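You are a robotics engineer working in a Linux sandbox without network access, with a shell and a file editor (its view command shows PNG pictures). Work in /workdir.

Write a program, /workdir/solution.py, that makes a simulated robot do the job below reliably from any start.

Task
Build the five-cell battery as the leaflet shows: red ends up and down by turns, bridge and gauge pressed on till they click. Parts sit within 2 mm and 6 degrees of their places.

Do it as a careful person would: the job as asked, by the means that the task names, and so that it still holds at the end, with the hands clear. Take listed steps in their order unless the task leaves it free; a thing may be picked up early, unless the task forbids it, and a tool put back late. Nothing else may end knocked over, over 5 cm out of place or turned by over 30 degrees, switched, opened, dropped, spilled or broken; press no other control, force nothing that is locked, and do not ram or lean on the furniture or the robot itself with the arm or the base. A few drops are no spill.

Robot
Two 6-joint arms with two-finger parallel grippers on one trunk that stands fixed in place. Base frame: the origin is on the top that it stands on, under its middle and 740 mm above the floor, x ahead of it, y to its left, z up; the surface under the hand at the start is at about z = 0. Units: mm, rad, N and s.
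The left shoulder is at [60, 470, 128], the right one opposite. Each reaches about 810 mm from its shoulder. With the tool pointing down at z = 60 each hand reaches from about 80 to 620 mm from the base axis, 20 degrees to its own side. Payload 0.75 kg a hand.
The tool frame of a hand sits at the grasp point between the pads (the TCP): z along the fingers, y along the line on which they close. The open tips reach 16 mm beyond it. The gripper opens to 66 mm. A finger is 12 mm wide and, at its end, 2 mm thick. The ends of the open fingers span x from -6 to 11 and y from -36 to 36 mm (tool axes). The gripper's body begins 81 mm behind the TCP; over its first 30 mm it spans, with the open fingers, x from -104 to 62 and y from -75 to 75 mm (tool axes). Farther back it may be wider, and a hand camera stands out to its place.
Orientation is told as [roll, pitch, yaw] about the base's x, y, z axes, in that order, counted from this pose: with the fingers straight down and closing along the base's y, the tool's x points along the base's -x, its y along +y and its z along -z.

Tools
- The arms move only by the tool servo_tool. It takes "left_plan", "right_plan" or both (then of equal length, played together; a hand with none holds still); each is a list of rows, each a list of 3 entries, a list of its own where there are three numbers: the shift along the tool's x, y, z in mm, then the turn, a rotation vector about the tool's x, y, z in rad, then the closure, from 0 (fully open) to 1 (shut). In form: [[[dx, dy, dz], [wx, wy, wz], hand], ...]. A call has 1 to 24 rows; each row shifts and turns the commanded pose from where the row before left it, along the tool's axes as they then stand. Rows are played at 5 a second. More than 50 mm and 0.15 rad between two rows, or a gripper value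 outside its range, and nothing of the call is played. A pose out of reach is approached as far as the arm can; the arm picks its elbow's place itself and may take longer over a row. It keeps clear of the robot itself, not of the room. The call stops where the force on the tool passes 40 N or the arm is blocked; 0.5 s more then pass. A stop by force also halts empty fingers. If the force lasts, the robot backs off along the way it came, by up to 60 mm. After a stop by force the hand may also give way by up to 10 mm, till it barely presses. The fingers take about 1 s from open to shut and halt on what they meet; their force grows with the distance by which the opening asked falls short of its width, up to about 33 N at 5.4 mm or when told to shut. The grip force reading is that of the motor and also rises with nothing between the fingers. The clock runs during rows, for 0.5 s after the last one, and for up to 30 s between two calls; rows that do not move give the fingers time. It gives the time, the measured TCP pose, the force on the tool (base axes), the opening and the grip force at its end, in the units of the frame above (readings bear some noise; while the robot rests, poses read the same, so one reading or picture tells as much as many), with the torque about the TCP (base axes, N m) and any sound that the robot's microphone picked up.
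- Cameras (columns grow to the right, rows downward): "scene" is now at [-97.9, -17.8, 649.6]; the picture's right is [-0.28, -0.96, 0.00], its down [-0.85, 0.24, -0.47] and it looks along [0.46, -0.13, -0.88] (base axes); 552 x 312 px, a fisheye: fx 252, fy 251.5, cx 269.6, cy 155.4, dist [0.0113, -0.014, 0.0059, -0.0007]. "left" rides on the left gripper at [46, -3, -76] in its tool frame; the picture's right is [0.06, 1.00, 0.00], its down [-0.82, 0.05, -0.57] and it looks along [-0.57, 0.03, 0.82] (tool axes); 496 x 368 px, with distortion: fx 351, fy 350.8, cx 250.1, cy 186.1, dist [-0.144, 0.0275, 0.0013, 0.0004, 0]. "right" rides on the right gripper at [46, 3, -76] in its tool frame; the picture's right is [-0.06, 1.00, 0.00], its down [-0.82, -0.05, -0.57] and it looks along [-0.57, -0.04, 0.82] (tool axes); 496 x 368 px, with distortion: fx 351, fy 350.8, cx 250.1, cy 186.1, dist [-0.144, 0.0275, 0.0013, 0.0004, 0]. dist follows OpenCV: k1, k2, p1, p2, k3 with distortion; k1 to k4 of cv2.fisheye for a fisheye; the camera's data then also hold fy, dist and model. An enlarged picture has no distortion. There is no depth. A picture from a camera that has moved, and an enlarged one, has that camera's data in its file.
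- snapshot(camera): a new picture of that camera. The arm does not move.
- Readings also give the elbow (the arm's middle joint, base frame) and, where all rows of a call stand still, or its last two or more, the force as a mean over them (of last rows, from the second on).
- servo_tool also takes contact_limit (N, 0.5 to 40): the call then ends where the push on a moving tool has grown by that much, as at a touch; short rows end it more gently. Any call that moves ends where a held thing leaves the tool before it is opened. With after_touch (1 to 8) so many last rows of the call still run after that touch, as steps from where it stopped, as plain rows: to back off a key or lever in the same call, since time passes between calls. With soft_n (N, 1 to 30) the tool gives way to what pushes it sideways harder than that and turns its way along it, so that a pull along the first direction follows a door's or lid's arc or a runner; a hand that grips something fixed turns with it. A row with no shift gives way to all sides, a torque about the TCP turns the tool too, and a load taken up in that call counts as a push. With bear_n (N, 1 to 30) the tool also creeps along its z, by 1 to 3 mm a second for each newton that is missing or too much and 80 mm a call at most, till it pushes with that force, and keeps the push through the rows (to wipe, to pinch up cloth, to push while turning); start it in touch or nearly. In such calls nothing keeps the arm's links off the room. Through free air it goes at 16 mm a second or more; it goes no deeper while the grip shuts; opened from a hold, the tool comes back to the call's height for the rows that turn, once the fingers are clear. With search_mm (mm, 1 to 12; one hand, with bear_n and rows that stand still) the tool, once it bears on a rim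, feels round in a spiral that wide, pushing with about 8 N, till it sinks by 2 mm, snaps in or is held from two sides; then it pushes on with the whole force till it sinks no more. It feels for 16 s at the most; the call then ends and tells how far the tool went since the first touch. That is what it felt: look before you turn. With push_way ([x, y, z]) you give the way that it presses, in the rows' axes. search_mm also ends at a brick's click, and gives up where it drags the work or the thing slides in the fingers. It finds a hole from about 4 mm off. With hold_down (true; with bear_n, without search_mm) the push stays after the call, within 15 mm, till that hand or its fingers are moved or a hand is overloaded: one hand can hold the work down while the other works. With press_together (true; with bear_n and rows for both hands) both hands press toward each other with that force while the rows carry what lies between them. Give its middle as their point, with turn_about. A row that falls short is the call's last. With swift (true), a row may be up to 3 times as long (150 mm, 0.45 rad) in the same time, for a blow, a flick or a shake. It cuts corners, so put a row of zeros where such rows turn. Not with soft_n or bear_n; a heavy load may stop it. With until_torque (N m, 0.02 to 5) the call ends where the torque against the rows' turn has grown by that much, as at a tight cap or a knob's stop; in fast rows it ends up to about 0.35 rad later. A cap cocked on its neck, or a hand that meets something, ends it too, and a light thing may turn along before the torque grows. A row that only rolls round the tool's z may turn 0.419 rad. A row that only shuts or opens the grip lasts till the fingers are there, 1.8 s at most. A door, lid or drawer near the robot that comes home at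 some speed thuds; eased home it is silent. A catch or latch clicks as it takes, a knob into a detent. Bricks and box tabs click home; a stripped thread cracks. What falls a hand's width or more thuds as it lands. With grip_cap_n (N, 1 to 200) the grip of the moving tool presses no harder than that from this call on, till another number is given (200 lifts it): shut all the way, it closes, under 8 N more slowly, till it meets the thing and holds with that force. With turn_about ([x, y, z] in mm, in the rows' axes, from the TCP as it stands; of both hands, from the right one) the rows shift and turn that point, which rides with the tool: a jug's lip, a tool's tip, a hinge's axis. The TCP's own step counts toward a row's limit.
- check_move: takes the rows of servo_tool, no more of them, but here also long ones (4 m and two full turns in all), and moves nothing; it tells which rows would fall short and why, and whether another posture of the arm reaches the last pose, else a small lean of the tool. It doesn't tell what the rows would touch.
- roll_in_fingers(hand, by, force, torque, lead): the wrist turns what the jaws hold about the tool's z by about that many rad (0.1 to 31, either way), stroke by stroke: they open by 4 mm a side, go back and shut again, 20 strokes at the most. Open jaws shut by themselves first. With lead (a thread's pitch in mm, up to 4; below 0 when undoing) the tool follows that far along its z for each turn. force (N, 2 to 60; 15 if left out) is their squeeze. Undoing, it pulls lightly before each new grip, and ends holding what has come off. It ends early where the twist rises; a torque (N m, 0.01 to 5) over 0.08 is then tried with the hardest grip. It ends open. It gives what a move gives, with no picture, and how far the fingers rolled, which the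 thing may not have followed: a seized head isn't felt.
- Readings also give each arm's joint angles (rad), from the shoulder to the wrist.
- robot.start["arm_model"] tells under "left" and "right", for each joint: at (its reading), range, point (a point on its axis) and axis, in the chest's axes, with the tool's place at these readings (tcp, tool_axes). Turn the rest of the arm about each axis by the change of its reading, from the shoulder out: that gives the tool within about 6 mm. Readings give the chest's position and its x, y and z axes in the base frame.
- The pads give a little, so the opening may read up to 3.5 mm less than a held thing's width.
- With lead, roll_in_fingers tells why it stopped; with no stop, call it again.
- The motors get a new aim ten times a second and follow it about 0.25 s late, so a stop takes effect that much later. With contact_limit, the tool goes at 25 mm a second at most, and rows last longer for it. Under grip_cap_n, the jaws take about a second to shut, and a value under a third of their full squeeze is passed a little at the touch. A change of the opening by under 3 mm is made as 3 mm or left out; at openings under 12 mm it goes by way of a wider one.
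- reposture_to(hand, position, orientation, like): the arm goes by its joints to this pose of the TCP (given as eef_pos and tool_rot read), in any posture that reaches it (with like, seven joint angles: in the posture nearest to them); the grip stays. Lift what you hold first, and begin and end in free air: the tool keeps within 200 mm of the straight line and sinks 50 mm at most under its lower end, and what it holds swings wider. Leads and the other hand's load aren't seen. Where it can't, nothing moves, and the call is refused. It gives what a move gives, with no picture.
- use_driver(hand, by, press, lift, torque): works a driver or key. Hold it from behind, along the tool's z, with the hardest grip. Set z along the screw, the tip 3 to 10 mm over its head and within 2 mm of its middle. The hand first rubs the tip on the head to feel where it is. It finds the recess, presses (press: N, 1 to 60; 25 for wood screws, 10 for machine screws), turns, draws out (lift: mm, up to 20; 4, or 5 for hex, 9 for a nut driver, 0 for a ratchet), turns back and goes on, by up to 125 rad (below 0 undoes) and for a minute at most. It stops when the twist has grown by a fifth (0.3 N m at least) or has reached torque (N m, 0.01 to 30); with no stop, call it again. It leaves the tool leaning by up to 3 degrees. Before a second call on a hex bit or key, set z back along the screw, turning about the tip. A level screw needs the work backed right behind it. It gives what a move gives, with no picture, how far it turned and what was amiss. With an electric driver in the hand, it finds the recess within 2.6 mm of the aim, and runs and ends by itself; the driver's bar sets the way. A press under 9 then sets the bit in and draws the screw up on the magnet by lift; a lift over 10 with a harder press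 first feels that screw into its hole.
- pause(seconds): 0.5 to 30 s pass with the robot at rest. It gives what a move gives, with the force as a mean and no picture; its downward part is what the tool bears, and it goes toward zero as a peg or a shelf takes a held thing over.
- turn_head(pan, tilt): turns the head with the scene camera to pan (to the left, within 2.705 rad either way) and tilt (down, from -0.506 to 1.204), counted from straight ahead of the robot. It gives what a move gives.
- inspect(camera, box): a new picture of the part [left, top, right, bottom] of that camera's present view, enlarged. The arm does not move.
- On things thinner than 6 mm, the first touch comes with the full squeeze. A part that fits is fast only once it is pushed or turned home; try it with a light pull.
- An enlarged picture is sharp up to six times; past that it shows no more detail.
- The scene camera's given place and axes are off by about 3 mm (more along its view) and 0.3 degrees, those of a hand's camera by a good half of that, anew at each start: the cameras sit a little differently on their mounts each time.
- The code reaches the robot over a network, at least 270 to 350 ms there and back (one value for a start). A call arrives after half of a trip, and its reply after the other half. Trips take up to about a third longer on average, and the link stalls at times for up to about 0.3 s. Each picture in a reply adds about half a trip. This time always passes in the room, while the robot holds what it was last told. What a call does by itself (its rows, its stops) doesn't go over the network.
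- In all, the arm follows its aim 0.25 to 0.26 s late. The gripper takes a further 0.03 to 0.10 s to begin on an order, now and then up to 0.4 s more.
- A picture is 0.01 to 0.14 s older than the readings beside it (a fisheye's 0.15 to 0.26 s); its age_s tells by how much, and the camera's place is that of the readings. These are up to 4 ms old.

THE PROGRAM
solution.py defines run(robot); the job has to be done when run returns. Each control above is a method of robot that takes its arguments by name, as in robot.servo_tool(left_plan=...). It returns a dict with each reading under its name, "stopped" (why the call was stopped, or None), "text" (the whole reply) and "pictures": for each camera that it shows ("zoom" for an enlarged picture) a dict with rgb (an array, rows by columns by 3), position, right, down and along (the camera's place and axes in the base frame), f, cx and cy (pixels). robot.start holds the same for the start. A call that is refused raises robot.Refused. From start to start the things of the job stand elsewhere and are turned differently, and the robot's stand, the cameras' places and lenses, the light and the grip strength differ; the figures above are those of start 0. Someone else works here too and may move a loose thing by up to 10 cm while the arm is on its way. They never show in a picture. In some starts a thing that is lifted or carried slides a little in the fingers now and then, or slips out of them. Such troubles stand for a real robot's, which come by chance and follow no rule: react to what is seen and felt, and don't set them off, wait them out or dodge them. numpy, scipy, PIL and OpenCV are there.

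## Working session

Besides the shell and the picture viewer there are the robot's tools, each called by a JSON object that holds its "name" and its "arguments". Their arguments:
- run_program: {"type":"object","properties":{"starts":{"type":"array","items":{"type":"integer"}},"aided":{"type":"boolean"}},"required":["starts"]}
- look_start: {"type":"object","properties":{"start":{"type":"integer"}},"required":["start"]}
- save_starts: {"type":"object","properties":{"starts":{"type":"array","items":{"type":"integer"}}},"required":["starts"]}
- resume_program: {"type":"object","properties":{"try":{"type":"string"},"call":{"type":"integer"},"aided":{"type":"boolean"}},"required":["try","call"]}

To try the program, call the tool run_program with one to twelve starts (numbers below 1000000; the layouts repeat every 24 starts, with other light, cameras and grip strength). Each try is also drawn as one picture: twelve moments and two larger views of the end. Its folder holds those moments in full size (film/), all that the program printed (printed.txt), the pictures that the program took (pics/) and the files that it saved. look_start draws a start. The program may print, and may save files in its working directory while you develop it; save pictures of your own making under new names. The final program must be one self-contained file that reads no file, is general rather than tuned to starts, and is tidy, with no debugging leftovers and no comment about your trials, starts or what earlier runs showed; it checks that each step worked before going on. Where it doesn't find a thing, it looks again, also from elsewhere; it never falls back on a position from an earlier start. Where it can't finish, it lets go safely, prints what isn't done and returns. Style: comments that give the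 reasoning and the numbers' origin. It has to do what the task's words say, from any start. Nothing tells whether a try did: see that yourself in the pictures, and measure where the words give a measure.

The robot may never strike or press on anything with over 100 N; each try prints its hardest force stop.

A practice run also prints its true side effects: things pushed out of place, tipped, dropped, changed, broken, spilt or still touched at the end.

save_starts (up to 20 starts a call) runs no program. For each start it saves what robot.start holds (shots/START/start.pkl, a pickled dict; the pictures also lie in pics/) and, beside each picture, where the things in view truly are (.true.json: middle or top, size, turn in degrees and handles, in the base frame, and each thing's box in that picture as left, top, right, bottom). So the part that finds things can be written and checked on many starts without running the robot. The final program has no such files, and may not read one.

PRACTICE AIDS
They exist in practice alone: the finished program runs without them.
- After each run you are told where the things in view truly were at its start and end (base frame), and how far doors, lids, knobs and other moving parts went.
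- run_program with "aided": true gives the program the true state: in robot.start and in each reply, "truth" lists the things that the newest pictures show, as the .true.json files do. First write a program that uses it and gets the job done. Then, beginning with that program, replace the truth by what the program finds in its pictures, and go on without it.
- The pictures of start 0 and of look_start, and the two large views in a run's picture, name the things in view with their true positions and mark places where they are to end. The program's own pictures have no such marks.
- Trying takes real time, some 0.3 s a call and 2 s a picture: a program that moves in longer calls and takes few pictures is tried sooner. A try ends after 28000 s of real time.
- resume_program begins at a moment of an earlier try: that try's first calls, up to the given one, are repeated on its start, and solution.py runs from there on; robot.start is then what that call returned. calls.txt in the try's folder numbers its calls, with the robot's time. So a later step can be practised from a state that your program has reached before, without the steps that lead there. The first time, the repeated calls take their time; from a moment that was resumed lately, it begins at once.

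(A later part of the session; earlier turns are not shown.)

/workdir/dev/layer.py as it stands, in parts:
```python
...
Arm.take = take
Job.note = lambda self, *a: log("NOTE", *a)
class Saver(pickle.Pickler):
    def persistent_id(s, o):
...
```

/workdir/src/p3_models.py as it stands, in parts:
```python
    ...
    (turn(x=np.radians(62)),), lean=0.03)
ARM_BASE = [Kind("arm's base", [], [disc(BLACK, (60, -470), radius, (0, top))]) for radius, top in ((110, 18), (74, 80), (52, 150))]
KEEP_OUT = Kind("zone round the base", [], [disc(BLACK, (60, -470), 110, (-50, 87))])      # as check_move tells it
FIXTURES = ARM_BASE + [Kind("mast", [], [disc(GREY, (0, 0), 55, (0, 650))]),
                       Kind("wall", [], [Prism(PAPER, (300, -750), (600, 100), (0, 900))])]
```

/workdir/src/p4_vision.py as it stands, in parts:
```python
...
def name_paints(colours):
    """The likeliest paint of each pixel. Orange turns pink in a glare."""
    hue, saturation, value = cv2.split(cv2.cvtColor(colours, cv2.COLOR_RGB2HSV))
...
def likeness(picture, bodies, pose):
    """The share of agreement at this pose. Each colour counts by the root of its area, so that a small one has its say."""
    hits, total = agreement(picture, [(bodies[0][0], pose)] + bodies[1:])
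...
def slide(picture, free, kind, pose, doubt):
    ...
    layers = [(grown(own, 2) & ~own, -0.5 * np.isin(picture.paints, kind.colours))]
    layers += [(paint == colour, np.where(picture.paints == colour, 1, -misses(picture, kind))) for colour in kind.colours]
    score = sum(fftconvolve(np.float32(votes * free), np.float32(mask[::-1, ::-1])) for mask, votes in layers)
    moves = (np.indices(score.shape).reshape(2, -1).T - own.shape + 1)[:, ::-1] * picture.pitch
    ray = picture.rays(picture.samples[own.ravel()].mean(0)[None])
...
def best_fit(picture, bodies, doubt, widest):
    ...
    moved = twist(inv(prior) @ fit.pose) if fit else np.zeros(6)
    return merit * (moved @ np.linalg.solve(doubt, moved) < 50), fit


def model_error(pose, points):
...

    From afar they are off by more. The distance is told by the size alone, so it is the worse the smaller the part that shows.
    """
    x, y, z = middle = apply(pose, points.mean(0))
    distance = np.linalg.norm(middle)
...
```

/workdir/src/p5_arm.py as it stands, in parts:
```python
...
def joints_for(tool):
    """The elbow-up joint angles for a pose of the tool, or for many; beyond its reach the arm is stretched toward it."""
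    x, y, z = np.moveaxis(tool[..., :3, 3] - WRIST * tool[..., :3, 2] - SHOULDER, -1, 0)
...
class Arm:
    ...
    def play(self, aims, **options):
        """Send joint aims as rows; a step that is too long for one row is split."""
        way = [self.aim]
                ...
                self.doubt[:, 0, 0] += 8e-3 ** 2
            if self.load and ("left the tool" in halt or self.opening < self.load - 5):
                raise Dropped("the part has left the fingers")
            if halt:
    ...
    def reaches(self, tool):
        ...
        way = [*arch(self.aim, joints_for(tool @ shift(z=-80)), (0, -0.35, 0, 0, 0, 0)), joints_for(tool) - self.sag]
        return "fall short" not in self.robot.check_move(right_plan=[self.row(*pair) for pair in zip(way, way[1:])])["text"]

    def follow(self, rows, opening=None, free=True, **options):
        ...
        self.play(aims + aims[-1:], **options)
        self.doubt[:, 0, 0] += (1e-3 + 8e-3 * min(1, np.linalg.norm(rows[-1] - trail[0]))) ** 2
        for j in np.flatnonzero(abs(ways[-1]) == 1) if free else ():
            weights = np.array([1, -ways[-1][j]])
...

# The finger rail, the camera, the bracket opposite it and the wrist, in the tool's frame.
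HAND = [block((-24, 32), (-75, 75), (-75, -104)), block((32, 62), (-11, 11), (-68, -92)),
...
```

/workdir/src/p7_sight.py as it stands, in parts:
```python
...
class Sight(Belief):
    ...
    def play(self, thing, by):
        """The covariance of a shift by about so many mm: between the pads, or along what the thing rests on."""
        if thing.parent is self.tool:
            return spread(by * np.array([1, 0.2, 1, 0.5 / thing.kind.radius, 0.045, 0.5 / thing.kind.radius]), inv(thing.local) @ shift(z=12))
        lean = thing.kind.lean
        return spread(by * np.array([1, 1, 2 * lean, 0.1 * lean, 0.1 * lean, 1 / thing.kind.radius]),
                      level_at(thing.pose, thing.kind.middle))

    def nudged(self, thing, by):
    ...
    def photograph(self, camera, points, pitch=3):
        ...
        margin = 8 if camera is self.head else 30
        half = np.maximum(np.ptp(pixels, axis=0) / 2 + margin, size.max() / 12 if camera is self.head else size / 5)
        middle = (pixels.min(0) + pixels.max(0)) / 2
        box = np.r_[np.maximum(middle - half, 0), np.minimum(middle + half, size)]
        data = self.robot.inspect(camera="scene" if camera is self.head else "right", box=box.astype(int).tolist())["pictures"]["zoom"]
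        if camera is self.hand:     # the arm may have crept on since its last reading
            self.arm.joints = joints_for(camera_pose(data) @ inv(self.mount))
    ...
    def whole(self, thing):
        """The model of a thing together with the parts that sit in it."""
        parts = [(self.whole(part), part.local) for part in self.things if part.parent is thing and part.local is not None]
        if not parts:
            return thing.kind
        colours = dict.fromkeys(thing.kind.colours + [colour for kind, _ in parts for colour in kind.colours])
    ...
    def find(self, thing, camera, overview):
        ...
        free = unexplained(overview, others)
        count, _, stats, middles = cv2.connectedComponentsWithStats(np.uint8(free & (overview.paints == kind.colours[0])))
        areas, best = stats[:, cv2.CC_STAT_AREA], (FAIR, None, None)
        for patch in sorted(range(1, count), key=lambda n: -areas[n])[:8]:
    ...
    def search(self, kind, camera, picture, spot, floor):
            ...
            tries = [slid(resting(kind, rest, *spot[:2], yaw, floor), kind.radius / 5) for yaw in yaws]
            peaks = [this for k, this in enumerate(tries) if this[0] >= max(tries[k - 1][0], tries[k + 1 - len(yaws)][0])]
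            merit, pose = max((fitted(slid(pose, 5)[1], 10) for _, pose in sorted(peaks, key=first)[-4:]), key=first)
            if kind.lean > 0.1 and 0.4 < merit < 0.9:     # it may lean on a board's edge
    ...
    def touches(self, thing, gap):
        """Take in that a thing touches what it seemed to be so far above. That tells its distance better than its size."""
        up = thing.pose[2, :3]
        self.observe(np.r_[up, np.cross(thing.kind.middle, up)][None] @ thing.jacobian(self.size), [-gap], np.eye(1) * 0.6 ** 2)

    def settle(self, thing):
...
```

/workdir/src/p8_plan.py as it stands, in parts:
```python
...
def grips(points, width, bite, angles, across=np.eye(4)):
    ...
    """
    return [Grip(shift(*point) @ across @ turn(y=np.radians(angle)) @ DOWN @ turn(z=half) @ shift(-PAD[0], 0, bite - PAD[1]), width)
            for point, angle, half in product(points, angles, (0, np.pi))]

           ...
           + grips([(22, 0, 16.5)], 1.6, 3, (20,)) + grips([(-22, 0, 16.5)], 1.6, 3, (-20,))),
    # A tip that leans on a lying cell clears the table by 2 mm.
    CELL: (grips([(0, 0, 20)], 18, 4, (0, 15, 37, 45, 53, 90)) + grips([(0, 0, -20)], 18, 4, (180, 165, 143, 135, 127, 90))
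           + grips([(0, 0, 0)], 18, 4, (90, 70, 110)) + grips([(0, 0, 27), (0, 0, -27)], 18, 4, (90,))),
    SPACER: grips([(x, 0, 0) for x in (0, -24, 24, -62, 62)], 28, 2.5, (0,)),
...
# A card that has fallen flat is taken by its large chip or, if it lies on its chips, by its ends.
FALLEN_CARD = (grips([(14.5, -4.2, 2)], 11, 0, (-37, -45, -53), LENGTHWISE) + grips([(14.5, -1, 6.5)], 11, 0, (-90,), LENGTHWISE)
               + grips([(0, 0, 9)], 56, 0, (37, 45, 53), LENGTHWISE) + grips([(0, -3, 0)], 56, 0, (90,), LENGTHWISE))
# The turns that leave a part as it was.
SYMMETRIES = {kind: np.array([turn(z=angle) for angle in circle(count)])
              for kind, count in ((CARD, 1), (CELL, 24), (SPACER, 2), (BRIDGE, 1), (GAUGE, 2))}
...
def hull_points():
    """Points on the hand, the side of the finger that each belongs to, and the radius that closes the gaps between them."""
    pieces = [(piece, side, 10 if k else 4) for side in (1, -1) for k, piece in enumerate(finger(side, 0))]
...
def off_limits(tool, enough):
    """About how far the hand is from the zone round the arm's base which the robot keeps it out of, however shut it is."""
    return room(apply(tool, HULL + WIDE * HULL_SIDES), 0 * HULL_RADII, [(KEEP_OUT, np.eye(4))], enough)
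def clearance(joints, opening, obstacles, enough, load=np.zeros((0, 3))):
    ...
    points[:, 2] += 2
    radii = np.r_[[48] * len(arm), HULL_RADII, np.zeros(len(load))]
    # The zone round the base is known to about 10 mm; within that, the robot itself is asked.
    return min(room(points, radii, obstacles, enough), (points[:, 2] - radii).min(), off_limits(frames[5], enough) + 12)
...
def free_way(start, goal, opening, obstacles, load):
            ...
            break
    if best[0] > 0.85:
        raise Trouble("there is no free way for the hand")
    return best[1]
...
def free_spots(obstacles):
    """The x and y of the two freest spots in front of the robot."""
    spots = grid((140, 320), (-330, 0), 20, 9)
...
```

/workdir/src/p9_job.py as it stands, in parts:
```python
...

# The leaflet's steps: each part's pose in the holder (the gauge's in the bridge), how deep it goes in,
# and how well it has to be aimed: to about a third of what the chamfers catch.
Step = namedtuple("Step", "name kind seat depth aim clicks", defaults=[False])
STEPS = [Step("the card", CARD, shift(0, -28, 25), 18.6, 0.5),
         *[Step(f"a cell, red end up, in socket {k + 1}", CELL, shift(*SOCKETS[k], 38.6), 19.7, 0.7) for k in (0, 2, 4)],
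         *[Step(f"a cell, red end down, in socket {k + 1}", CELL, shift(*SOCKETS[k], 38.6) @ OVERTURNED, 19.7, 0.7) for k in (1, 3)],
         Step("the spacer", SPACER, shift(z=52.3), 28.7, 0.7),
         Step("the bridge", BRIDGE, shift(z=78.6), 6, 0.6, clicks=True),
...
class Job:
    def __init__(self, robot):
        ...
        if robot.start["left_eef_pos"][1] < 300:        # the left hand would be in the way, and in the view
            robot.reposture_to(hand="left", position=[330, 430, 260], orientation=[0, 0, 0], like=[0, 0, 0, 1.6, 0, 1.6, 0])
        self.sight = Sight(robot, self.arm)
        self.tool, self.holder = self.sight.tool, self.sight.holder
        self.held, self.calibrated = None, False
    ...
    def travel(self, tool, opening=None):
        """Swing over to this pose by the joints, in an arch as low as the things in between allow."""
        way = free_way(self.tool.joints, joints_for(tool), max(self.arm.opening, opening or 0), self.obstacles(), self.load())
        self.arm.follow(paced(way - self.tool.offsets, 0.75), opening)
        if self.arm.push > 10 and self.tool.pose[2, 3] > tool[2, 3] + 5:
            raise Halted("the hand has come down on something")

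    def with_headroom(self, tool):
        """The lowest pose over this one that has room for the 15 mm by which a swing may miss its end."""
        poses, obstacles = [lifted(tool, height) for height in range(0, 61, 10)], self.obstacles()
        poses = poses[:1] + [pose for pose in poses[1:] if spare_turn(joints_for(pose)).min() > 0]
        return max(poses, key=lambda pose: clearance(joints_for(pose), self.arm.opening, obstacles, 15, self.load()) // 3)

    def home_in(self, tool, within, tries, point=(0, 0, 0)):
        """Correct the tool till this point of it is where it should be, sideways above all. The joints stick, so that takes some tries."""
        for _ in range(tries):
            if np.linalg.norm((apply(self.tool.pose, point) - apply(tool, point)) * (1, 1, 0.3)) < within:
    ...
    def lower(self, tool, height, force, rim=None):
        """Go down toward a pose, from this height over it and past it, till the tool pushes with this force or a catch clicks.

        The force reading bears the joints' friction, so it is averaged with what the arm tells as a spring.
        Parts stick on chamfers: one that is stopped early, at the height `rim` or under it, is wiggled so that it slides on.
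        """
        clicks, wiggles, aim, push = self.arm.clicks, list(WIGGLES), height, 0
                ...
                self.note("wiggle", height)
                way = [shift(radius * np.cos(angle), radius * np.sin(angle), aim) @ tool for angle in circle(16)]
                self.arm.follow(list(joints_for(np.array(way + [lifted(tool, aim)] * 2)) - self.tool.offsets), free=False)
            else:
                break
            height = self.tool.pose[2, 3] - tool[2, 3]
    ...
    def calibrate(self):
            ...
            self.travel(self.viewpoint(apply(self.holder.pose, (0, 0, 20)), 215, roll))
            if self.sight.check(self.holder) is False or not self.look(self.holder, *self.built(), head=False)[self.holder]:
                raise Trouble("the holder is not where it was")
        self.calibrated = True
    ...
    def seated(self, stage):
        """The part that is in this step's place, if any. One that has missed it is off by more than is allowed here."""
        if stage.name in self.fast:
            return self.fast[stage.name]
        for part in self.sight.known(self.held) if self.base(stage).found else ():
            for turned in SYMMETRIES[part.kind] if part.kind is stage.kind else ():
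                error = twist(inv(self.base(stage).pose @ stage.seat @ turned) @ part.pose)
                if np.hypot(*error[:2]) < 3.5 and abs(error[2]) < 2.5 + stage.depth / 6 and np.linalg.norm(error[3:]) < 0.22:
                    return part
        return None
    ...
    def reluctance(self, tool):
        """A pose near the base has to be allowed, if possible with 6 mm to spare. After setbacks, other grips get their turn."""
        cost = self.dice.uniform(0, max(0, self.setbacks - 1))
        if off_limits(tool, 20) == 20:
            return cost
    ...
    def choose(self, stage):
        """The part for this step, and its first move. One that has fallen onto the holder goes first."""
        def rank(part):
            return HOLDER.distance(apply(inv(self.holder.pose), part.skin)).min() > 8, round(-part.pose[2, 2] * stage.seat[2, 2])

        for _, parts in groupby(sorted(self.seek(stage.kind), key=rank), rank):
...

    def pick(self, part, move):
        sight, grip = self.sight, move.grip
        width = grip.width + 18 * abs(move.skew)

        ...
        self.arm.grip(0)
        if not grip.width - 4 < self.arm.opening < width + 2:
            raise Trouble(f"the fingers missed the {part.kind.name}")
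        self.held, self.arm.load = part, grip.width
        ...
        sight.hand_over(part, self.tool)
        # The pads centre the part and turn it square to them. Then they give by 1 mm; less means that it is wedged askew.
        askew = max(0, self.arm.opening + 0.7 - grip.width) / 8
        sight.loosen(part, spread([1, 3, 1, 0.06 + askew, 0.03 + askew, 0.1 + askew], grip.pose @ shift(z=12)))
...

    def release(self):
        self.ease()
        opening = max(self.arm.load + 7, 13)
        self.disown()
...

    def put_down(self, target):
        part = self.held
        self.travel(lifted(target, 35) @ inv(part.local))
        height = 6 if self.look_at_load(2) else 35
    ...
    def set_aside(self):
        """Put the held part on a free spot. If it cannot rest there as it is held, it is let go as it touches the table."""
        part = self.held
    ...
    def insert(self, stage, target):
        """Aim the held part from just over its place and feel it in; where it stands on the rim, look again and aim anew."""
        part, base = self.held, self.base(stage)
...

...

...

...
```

```bash
cd /workdir; ls tmp | head -80; ls runs | cut -c1-3 | sort | uniq -c | tr '\n' ' '; ls runs/001*/pics | head -30
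```

```text
a.png
b.png
c.png
c13.png
c14.png
c17.png
c21.png
dq.py
e1.py
e2.py
e_card.py
e_hold.py
edit1.py
edit2.py
edit3.py
edit4.py
ex1.py
ex2.py
ex3.py
ex4.py
fit1.pkl
inject.py
inject_card.py
leaf.py
m0.png
m1.png
nfw.py
p1.txt
p2.txt
pv.py
regress.py
s1.txt
s2.txt
stat.py
surv0.pkl
surv1.pkl
surv10.pkl
surv11.pkl
surv12.pkl
surv13.pkl
surv14.pkl
surv15.pkl
surv16.pkl
surv17.pkl
surv18.pkl
surv19.pkl
surv2.pkl
surv20.pkl
surv21.pkl
surv22.pkl
surv23.pkl
surv3.pkl
surv4.pkl
surv5.pkl
surv6.pkl
surv7.pkl
surv8.pkl
surv9.pkl
t1.py
t2.py
w.sh
      1 003       1 004       1 005       1 006       1 007       2 008      11 009      11 010       1 011       1 012       1 013       1 014       4 015       1 016       1 017       1 018       4 019       4 020       1 021       1 022       1 023       1 024       1 025       8 026       1 027       1 028       1 029      12 030      12 031       1 032       1 033      10 034       1 035      12 036      12 037 ls: cannot access 'runs/001*/pics': No such file or directory
```

```bash
cd /workdir; cat tmp/leaf.py | head -40; ls runs/003*/pics | head -40; ls runs/004*/pics | head; cat tmp/regress.py
```

```text
import sys; sys.path.insert(0,'/workdir/dev')
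from shots import *
ims=[]
for r in sorted(glob.glob('/workdir/runs/030_*'))[:12]:
    s=shots_of(r.split('/')[-1])[0]; p=shot_picture(s); b=shot_bodies(s)
    src=p.pixels(apply(b[0][1],[(-210,297,0),(210,297,0),(210,0,0),(-210,0,0)]))
    ims.append(cv2.warpPerspective(p.rgb[:,:,::-1],cv2.getPerspectiveTransform(np.float32(src),np.float32([(0,0),(480,0),(480,340),(0,340)])),(480,340),flags=cv2.INTER_CUBIC))
sheet(ims,3)
000_left.json
000_left.png
000_right.json
000_right.png
000_scene.json
000_scene.png
002_scene.json
002_scene.png
003_zoom.json
003_zoom.png
004_zoom.json
004_zoom.png
005_zoom.json
005_zoom.png
006_zoom.json
006_zoom.png
007_zoom.json
007_zoom.png
008_zoom.json
008_zoom.png
009_zoom.json
009_zoom.png
010_zoom.json
010_zoom.png
011_zoom.json
011_zoom.png
012_zoom.json
012_zoom.png
000_left.json
000_left.png
000_right.json
000_right.png
000_scene.json
000_scene.png
049_scene.json
049_scene.png
051_zoom.json
051_zoom.png
import sys; sys.path.insert(0,'/workdir/dev')
from shots import *
for run in sys.argv[1:]:
    S=shots_of(run); out=[]
    for i,s in enumerate(S):
        if s['fit'] is None or s['m']>=0.8 and s['v'] : continue
        if s['bodies'][0][0] not in ('gauge','holder','card'): continue
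        p=shot_picture(s); b=shot_bodies(s,False)
        pts=visible_edges(p,b).points
        m,fit=best_fit(p,b,s['S']+model_error(b[0][1],pts),10)
        if abs(m-s['m'])>.03: out.append(f"#{i} {s['cam']} {b[0][0].name} {s['v']} {s['m']:.2f}->{m:.2f}")
    print(run,out)
```

```bash
cd /workdir; sed "s/030_/037_/" tmp/leaf.py > tmp/leaf2.py; cd dev; python ../tmp/leaf2.py; ls -la ../tmp/a.png
```

```text
-rw-r--r-- 1 agent agent 3220212 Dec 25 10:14 ../tmp/a.png
```

View /workdir/tmp/a.png

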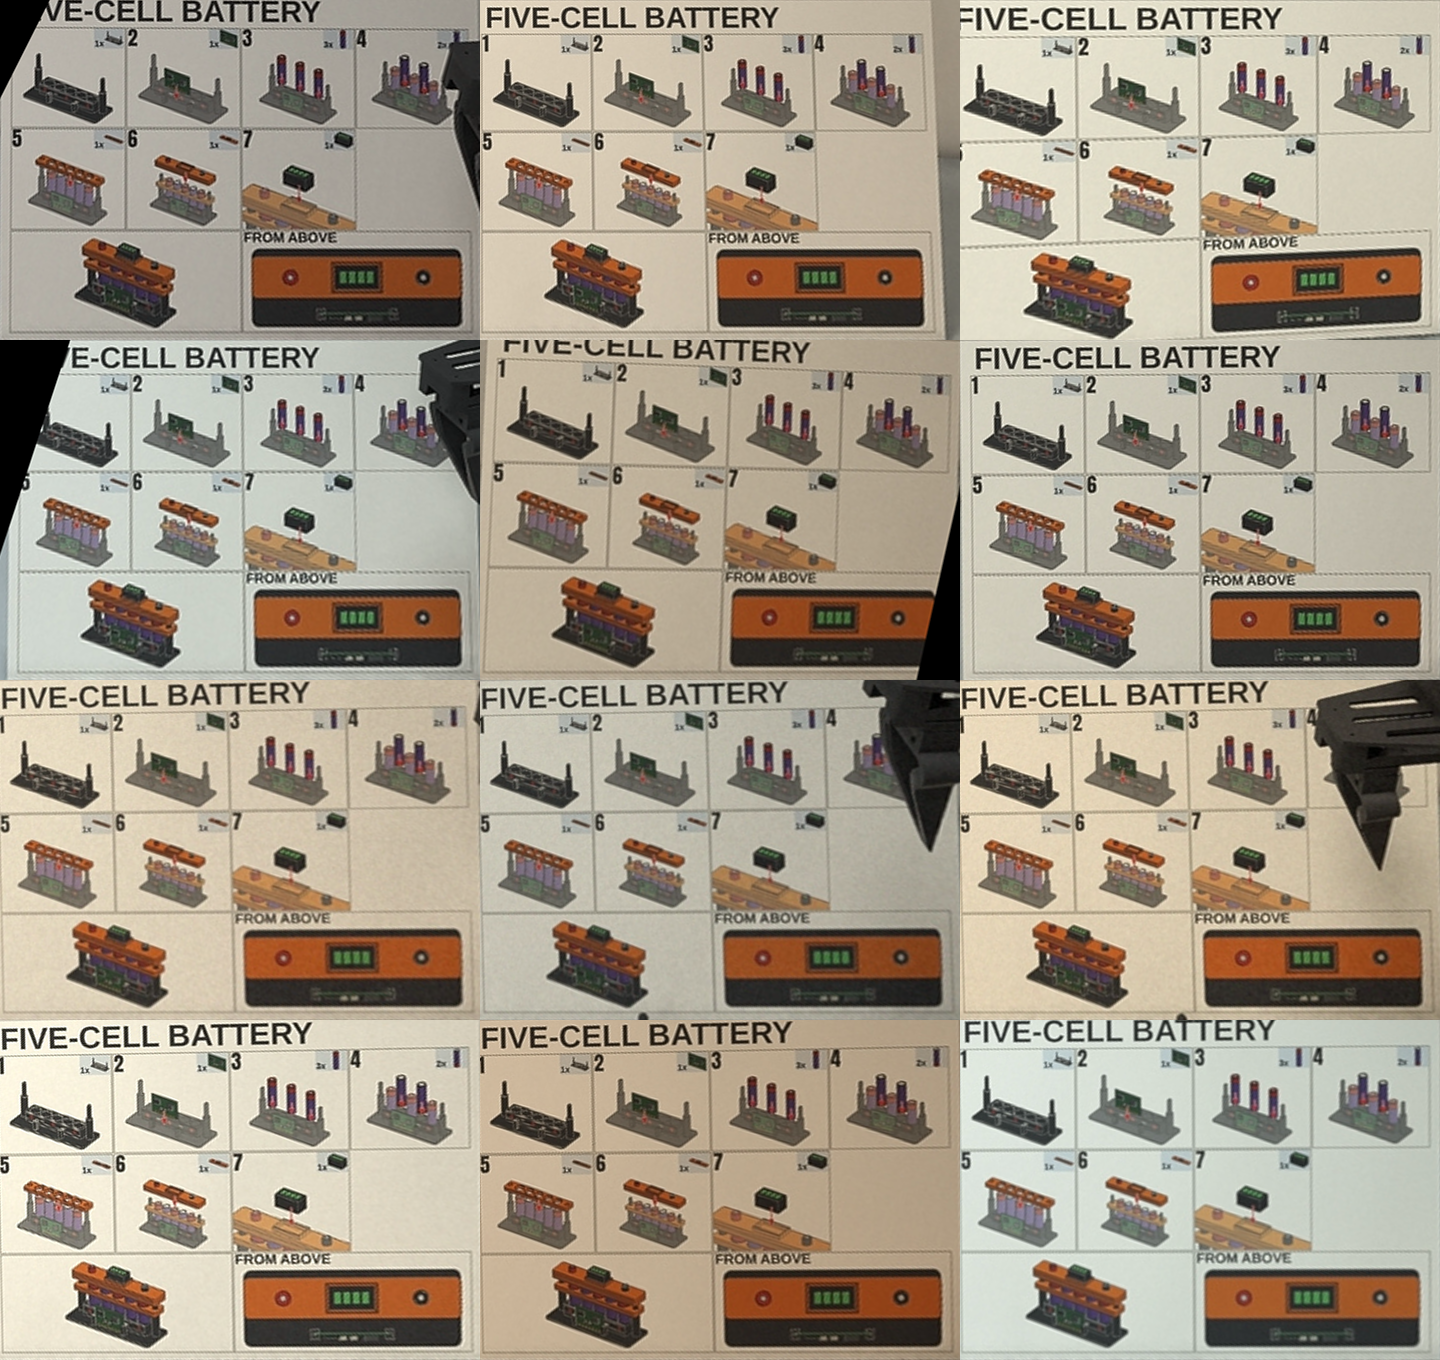

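```bash
cd /workdir; cat > tmp/edit5.py <<'EOF'
import sys, re
sys.path.insert(0, '/workdir/dev')
from ed import *

# ---- models
sub(3, '''ARM_BASE = [Kind("arm's base", [], [disc(BLACK, (60, -470), radius, (0, top))]) for radius, top in ((110, 18), (74, 80), (52, 150))]
KEEP_OUT = Kind("zone round the base", [], [disc(BLACK, (60, -470), 110, (-50, 87))])      # as check_move tells it
''', '''# What belongs to the robot and the room, in the base frame. The arm's base is three tiers under the shoulder.
ARM_BASE = [Kind("arm's base", [], [disc(BLACK, (60, -470), radius, (0, top))])
            for radius, top in ((110, 18), (74, 80), (52, 150))]
KEEP_OUT = Kind("zone round the base", [], [disc(BLACK, (60, -470), 110, (-50, 87))])      # as check_move tells it
''')

# ---- vision
sub(4, '''    """The share of agreement at this pose. Each colour counts by the root of its area, so that a small one has its say."""''',
       '''    """The share of agreement at this pose. Colours count by the root of their area, so a small one has its say."""''')
sub(4, '''    layers += [(paint == colour, np.where(picture.paints == colour, 1, -misses(picture, kind))) for colour in kind.colours]
''', '''    layers += [(paint == colour, np.where(picture.paints == colour, 1, -misses(picture, kind)))
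               for colour in kind.colours]
''')
sub(4, '''    From afar they are off by more. The distance is told by the size alone, so it is the worse the smaller the part that shows.
''', '''    From afar they are off by more. The distance is told by the size alone, so it is the worse the smaller
    the part that shows.
''')
sub(4, '''    return merit * (moved @ np.linalg.solve(doubt, moved) < 50), fit
''', '''    return merit * (moved @ np.linalg.solve(doubt, moved) < 50), fit        # seven sigmas off, it is something else
''')
sub(4, '''    """The likeliest paint of each pixel. Orange turns pink in a glare."""''',
       '''    """The likeliest paint of each pixel, by bounds that lie between the palette's hues. A glare turns orange pink."""''')

# ---- arm
sub(5, '''    """The elbow-up joint angles for a pose of the tool, or for many; beyond its reach the arm is stretched toward it."""''',
       '''    """The elbow-up joint angles for a pose of the tool, or for many; out of reach, the arm points toward it."""''')
sub(5, '''        return "fall short" not in self.robot.check_move(right_plan=[self.row(*pair) for pair in zip(way, way[1:])])["text"]
''', '''        rows = [self.row(*pair) for pair in zip(way, way[1:])]
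        return "fall short" not in self.robot.check_move(right_plan=rows)["text"]
''')
sub(5, '''        """Send joint aims as rows; a step that is too long for one row is split."""''',
       '''        """Send joint aims as rows, up to 24 a call; a step that is too long for one row is split."""''')
sub(5, '''            if self.load and ("left the tool" in halt or self.opening < self.load - 5):
''', '''            # The pads give by 3.5 mm at the most, so fingers that are 5 mm closer hold nothing.
            if self.load and ("left the tool" in halt or self.opening < self.load - 5):
''')
sub(5, '''        self.doubt[:, 0, 0] += (1e-3 + 8e-3 * min(1, np.linalg.norm(rows[-1] - trail[0]))) ** 2
''', '''        # The sag changes with the posture. What each joint misses its goal by corrects its sag and its drag.
        self.doubt[:, 0, 0] += (1e-3 + 8e-3 * min(1, np.linalg.norm(rows[-1] - trail[0]))) ** 2
''')
sub(5, '''# The finger rail, the camera, the bracket opposite it and the wrist, in the tool's frame.''',
       '''# The finger rail, the camera, the bracket opposite it and the wrist, in the tool's frame. Like the fingers,
# they have the sizes that the robot's description gives, filled in from the head camera's view of the hand.''')

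# ---- sight
sub(7, '''        if thing.parent is self.tool:
            return spread(by * np.array([1, 0.2, 1, 0.5 / thing.kind.radius, 0.045, 0.5 / thing.kind.radius]), inv(thing.local) @ shift(z=12))
        lean = thing.kind.lean
        return spread(by * np.array([1, 1, 2 * lean, 0.1 * lean, 0.1 * lean, 1 / thing.kind.radius]),
                      level_at(thing.pose, thing.kind.middle))
''', '''        lean, swing = thing.kind.lean, 1 / thing.kind.radius
        if thing.parent is self.tool:       # it slides along the pads, and turns above all about their closing line
            return spread(by * np.array([1, 0.2, 1, swing / 2, 0.045, swing / 2]), inv(thing.local) @ shift(z=12))
        axes = level_at(thing.pose, thing.kind.middle)
        return spread(by * np.array([1, 1, 2 * lean, 0.1 * lean, 0.1 * lean, swing]), axes)
''')
sub(7, '''        half = np.maximum(np.ptp(pixels, axis=0) / 2 + margin, size.max() / 12 if camera is self.head else size / 5)
''', '''        # Enlarging by more than six times shows no more.
        half = np.maximum(np.ptp(pixels, axis=0) / 2 + margin, size.max() / 12 if camera is self.head else size / 5)
''')
sub(7, '''        data = self.robot.inspect(camera="scene" if camera is self.head else "right", box=box.astype(int).tolist())["pictures"]["zoom"]
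''', '''        name = "scene" if camera is self.head else "right"
        data = self.robot.inspect(camera=name, box=box.astype(int).tolist())["pictures"]["zoom"]
''')
sub(7, '''        parts = [(self.whole(part), part.local) for part in self.things if part.parent is thing and part.local is not None]
''', '''        parts = [(self.whole(part), part.local) for part in self.things
                 if part.parent is thing and part.local is not None]
''')
sub(7, '''        count, _, stats, middles = cv2.connectedComponentsWithStats(np.uint8(free & (overview.paints == kind.colours[0])))
''', '''        patches = np.uint8(free & (overview.paints == kind.colours[0]))
        count, _, stats, middles = cv2.connectedComponentsWithStats(patches)
''')
sub(7, '''            peaks = [this for k, this in enumerate(tries) if this[0] >= max(tries[k - 1][0], tries[k + 1 - len(yaws)][0])]
''', '''            scores = np.array([score for score, _ in tries])
            peaks = [tries[k] for k in np.flatnonzero(scores >= np.maximum(np.roll(scores, 1), np.roll(scores, -1)))]
''')
sub(7, '''        """Take in that a thing touches what it seemed to be so far above. That tells its distance better than its size."""
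        up = thing.pose[2, :3]
        self.observe(np.r_[up, np.cross(thing.kind.middle, up)][None] @ thing.jacobian(self.size), [-gap], np.eye(1) * 0.6 ** 2)
''', '''        """Take in that a thing touches what it seemed so far above. That tells its distance better than its size."""
        up = thing.pose[2, :3]
        rise = np.r_[up, np.cross(thing.kind.middle, up)][None] @ thing.jacobian(self.size)
        self.observe(rise, [-gap], np.eye(1) * 0.6 ** 2)
''')

# ---- planning
sub(8, '''    return [Grip(shift(*point) @ across @ turn(y=np.radians(angle)) @ DOWN @ turn(z=half) @ shift(-PAD[0], 0, bite - PAD[1]), width)
''', '''    to_tool = shift(-PAD[0], 0, bite - PAD[1])
    return [Grip(shift(*point) @ across @ turn(y=np.radians(angle)) @ DOWN @ turn(z=half) @ to_tool, width)
''')
sub(8, '''    # A tip that leans on a lying cell clears the table by 2 mm.
    CELL: (grips([(0, 0, 20)], 18, 4, (0, 15, 37, 45, 53, 90)) + grips([(0, 0, -20)], 18, 4, (180, 165, 143, 135, 127, 90))
''', '''    # A tip that leans on a lying cell clears the table by 2 mm. Two grips at a slant turn a cell end for end.
    CELL: (grips([(0, 0, 20)], 18, 4, (0, 15, 37, 45, 53, 90))
           + grips([(0, 0, -20)], 18, 4, (180, 165, 143, 135, 127, 90))
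''')
sub(8, '''FALLEN_CARD = (grips([(14.5, -4.2, 2)], 11, 0, (-37, -45, -53), LENGTHWISE) + grips([(14.5, -1, 6.5)], 11, 0, (-90,), LENGTHWISE)
               + grips([(0, 0, 9)], 56, 0, (37, 45, 53), LENGTHWISE) + grips([(0, -3, 0)], 56, 0, (90,), LENGTHWISE))
''', '''FALLEN_CARD = (grips([(14.5, -4.2, 2)], 11, 0, (-37, -45, -53), LENGTHWISE)
               + grips([(14.5, -1, 6.5)], 11, 0, (-90,), LENGTHWISE)
               + grips([(0, 0, 9)], 56, 0, (37, 45, 53), LENGTHWISE) + grips([(0, -3, 0)], 56, 0, (90,), LENGTHWISE))
''')
sub(8, '''    """Points on the hand, the side of the finger that each belongs to, and the radius that closes the gaps between them."""''',
       '''    """Points on the hand, how far each moves with the opening, and the radius that closes the gaps between them."""''')
sub(8, '''    """About how far the hand is from the zone round the arm's base which the robot keeps it out of, however shut it is."""''',
       '''    """About how far the hand is from the zone round the arm's base, where the robot reckons with open fingers."""''')
sub(8, '''    radii = np.r_[[48] * len(arm), HULL_RADII, np.zeros(len(load))]
''', '''    radii = np.r_[[48] * len(arm), HULL_RADII, np.zeros(len(load))]        # the links are 42 mm in radius
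''')
sub(8, '''    if best[0] > 0.85:
''', '''    if best[0] > 0.85:      # next to no room at all
''')
sub(8, '''    """The x and y of the two freest spots in front of the robot."""''',
       '''    """The x and y of the two freest spots in front of the robot, where the hand can lean every way."""''')

# ---- job
s = open('/workdir/src/p9_job.py').read()
s = re.sub(r'^ *self\.note\(.*\n', '', s, flags=re.M)
s = s.replace('''    def note(self, *what):
        pass

''', '')
open('/workdir/src/p9_job.py', 'w').write(s)
sub(9, '''STEPS = [Step("the card", CARD, shift(0, -28, 25), 18.6, 0.5),
         *[Step(f"a cell, red end up, in socket {k + 1}", CELL, shift(*SOCKETS[k], 38.6), 19.7, 0.7) for k in (0, 2, 4)],
         *[Step(f"a cell, red end down, in socket {k + 1}", CELL, shift(*SOCKETS[k], 38.6) @ OVERTURNED, 19.7, 0.7) for k in (1, 3)],
''', '''STEPS = [Step("the card", CARD, shift(0, -28, 25), 18.6, 0.5),
         *[Step(f"a cell, red end {end}, in socket {k + 1}", CELL, shift(*SOCKETS[k], 38.6) @ way_up, 19.7, 0.7)
           for end, way_up, sockets in (("up", UPRIGHT, (0, 2, 4)), ("down", OVERTURNED, (1, 3))) for k in sockets],
''')
sub(9, '''# The leaflet's steps: each part's pose in the holder (the gauge's in the bridge), how deep it goes in,
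# and how well it has to be aimed: to about a third of what the chamfers catch.
''', '''# The leaflet's steps: each part's pose in the holder (the gauge's in the bridge) and how deep it goes in,
# both as the models give them, and how well it has to be aimed: to about a third of what the chamfers catch.
''')
sub(9, '''            robot.reposture_to(hand="left", position=[330, 430, 260], orientation=[0, 0, 0], like=[0, 0, 0, 1.6, 0, 1.6, 0])
''', '''            robot.reposture_to(hand="left", position=[330, 430, 260], orientation=[0, 0, 0],
                               like=[0, 0, 0, 1.6, 0, 1.6, 0])
''')
sub(9, '''        way = free_way(self.tool.joints, joints_for(tool), max(self.arm.opening, opening or 0), self.obstacles(), self.load())
''', '''        widest = max(self.arm.opening, opening or 0)
        way = free_way(self.tool.joints, joints_for(tool), widest, self.obstacles(), self.load())
''')
sub(9, '''        if self.arm.push > 10 and self.tool.pose[2, 3] > tool[2, 3] + 5:
''', '''        if self.arm.push > 10 and self.tool.pose[2, 3] > tool[2, 3] + 5:       # friction alone does not do both
''')
sub(9, '''        poses, obstacles = [lifted(tool, height) for height in range(0, 61, 10)], self.obstacles()
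''', '''        poses, obstacles, load = [lifted(tool, height) for height in range(0, 61, 10)], self.obstacles(), self.load()
''')
sub(9, '''self.arm.opening, obstacles, 15, self.load()) // 3)''', '''self.arm.opening, obstacles, 15, load) // 3)''')
sub(9, '''        """Correct the tool till this point of it is where it should be, sideways above all. The joints stick, so that takes some tries."""
''', '''        """Bring this point of the tool to its place, sideways above all. The joints stick, so it takes some tries."""
''')
sub(9, '''        """Go down toward a pose, from this height over it and past it, till the tool pushes with this force or a catch clicks.

        The force reading bears the joints' friction, so it is averaged with what the arm tells as a spring.
        Parts stick on chamfers: one that is stopped early, at the height `rim` or under it, is wiggled so that it slides on.
''', '''        """From this height over a pose, go down till the tool pushes with this force or a catch clicks.

        The force reading bears the joints' friction, so it is averaged with what the arm tells as a spring.
        Parts stick on chamfers: one that stops early, at the height `rim` or under it, is wiggled so that it slides on.
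''')
sub(9, '''                way = [shift(radius * np.cos(angle), radius * np.sin(angle), aim) @ tool for angle in circle(16)]
                self.arm.follow(list(joints_for(np.array(way + [lifted(tool, aim)] * 2)) - self.tool.offsets), free=False)
''', '''                way = [shift(radius * np.cos(angle), radius * np.sin(angle), aim) @ tool for angle in circle(16)]
                way += [lifted(tool, aim)] * 2
                self.arm.follow(list(joints_for(np.array(way)) - self.tool.offsets), free=False)
''')
sub(9, '''            if self.sight.check(self.holder) is False or not self.look(self.holder, *self.built(), head=False)[self.holder]:
''', '''            gone = self.sight.check(self.holder) is False
            if gone or not self.look(self.holder, *self.built(), head=False)[self.holder]:
''')
sub(9, '''        """The part that is in this step's place, if any. One that has missed it is off by more than is allowed here."""
''', '''        """The part that is in this step's place, if any.

        The bounds lie between what the cameras err by and the least that a part is off by when it has missed.
        """
''')
sub(9, '''                if np.hypot(*error[:2]) < 3.5 and abs(error[2]) < 2.5 + stage.depth / 6 and np.linalg.norm(error[3:]) < 0.22:
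''', '''                aside, high, askew = np.hypot(*error[:2]), abs(error[2]), np.linalg.norm(error[3:])
                if aside < 3.5 and high < 2.5 + stage.depth / 6 and askew < 0.22:
''')
sub(9, '''        """A pose near the base has to be allowed, if possible with 6 mm to spare. After setbacks, other grips get their turn."""
        cost = self.dice.uniform(0, max(0, self.setbacks - 1))
''', '''        """A pose near the arm's base has to be allowed by the robot, if possible with 6 mm to spare."""
        cost = self.dice.uniform(0, max(0, self.setbacks - 1))      # after setbacks, other grips get their turn
''')
sub(9, '''        """The part for this step, and its first move. One that has fallen onto the holder goes first."""
        def rank(part):
            return HOLDER.distance(apply(inv(self.holder.pose), part.skin)).min() > 8, round(-part.pose[2, 2] * stage.seat[2, 2])
''', '''        """The part for this step, and its first move."""
        def rank(part):
            """One that has fallen onto the holder goes first, then the one that has to be turned over least."""
            apart = HOLDER.distance(apply(inv(self.holder.pose), part.skin)).min()
            return apart > 8, round(-part.pose[2, 2] * stage.seat[2, 2])
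''')
sub(9, '''    def pick(self, part, move):
''', '''    def pick(self, part, move):
        """Come near in two stages, measuring the part anew at each; then grip it, check its width and lift it."""
''')
sub(9, '''        if not grip.width - 4 < self.arm.opening < width + 2:
''', '''        if not grip.width - 4 < self.arm.opening < width + 2:       # the pads give by up to 3.5 mm
''')
sub(9, '''        # The pads centre the part and turn it square to them. Then they give by 1 mm; less means that it is wedged askew.
''', '''        # The pads centre the part and turn it square. Then they give by 1 mm; less means that it is wedged askew.
''')
sub(9, '''    def release(self):
''', '''    def release(self):
        """Open by just 3.5 mm a side, so as not to touch the neighbours, and back off along the fingers."""
''')
sub(9, '''    def put_down(self, target):
''', '''    def put_down(self, target):
        """Set the held part down by feel, and see how it has come to rest."""
''')
sub(9, '''        """Put the held part on a free spot. If it cannot rest there as it is held, it is let go as it touches the table."""''',
       '''        """Put the held part on a free spot. If it cannot rest there as it is held, it is let go as it touches."""''')
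sub(9, '''        """Aim the held part from just over its place and feel it in; where it stands on the rim, look again and aim anew."""''',
       '''        """Aim the held part from just over its place and feel it in; if it stands on the rim, look and aim anew."""''')
sub(9, '''    def carry_out(self, stage):
''', '''    def carry_out(self, stage):
        """Make whatever moves this step needs, till its part is seen in place and, if it is to, has clicked."""
''')
sub(9, '''        print(f"Not in place: {'; '.join(missing)}." if missing else "The battery is built; bridge and gauge have clicked.")
''', '''        if missing:
            print(f"Not in place: {'; '.join(missing)}.")
        else:
            print("The battery is built; bridge and gauge have clicked.")
''')
sub(9, '''    def troubles_noted(self):
        try:
            yield
        except (Trouble, self.arm.robot.Refused, np.linalg.LinAlgError) as trouble:
''', '''    def troubles_noted(self):
        """Whatever goes wrong, a refused call included, must not leave the hand at the work with a part in it."""
        try:
            yield
        except Exception as trouble:
''')
EOF
python tmp/edit5.py && awk 'length > 120 {print FILENAME":"FNR": "length": "$0}' src/p*.py; grep -n "\.note" src/p*.py; cat src/p*.py > tmp/final.py; python -m pyflakes tmp/final.py; python -m pycodestyle --max-line-length=120 tmp/final.py | head -20; wc -l tmp/final.py
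```

```text
1806 tmp/final.py
python3.13: No module named pyflakes
python3.13: No module named pycodestyle
```

```bash
cd /workdir; python - <<'EOF'
import sys
sys.path.insert(0, '/workdir/dev')
from ed import *
sub(5, "filled in from the head camera's view of the hand.", "filled in from pictures of the hand.")
sub('/workdir/dev/layer.py', '''Job.note = lambda self, *a: log("NOTE", *a)
''', '''_lower = Job.lower
def lower(self, tool, height, force, rim=None):
    _lower(self, tool, height, force, rim)
    if rim: log("NOTE height", float(self.tool.pose[2, 3] - tool[2, 3]), (self.tool.pose[:2, 3] - tool[:2, 3]))
Job.lower = lower
_presume = Job.presume
def presume(self, part, stage, within):
    if within == 0.3: log("NOTE seat error", twist(inv(self.base(stage).pose @ stage.seat) @ part.pose))
    _presume(self, part, stage, within)
Job.presume = presume
_noted = Job.troubles_noted
@contextmanager
def troubles_noted(self):
    with _noted(self):
        try: yield
        except Trouble: raise
        except Exception: log("TROUBLE A bug", traceback.format_exc()); raise
Job.troubles_noted = troubles_noted
''')
EOF
cat > dev/lint.py <<'EOF'
import ast, sys, builtins, collections
src = open(sys.argv[1]).read(); tree = ast.parse(src)
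loads = collections.Counter(); stores = collections.defaultdict(list); attrs = collections.Counter()
for n in ast.walk(tree):
    if isinstance(n, ast.Name):
        if isinstance(n.ctx, ast.Load): loads[n.id] += 1
        else: stores[n.id].append(n.lineno)
    elif isinstance(n, ast.Attribute) and isinstance(n.ctx, ast.Load): attrs[n.attr] += 1
    elif isinstance(n, ast.Attribute): stores['.' + n.attr].append(n.lineno)
    elif isinstance(n, (ast.FunctionDef, ast.ClassDef)): stores[n.name].append(n.lineno)
    elif isinstance(n, ast.arg): stores[n.arg].append(n.lineno)
    elif isinstance(n, ast.ExceptHandler) and n.name: stores[n.name].append(n.lineno)
    elif isinstance(n, (ast.Import, ast.ImportFrom)):
        for a in n.names: stores[a.asname or a.name].append(n.lineno)
print("unused:", {k: v for k, v in stores.items() if not loads[k] and not attrs[k.lstrip('.')] and k not in ('_', '__init__', 'run')})
print("undefined:", [k for k in loads if k not in stores and not hasattr(builtins, k)])
for f in ast.walk(tree):
    if isinstance(f, ast.FunctionDef):
        names = [n for n in ast.walk(f) if isinstance(n, ast.Name)]
        used = {n.id for n in names if isinstance(n.ctx, ast.Load)}
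        dead = {n.id for n in names if not isinstance(n.ctx, ast.Load)} | {a.arg for a in f.args.args}
        dead -= used | {'_', 'self'}
        if dead: print("in", f.name, f.lineno, dead)
EOF
cat src/p*.py > tmp/final.py; python dev/lint.py tmp/final.py; PAT=12 ./mk.sh; tail -5 solution.py
```

```text
unused: {}
undefined: []
        else: _run(robot)
    except SystemExit: pass
    except Exception: log(traceback.format_exc()); builtins.print(traceback.format_exc()[-300:])
    log("END real", time.time() - T0, "cpu", time.process_time())
    pickle.dump(SHOTS, open("shots.pkl", "wb"))
```

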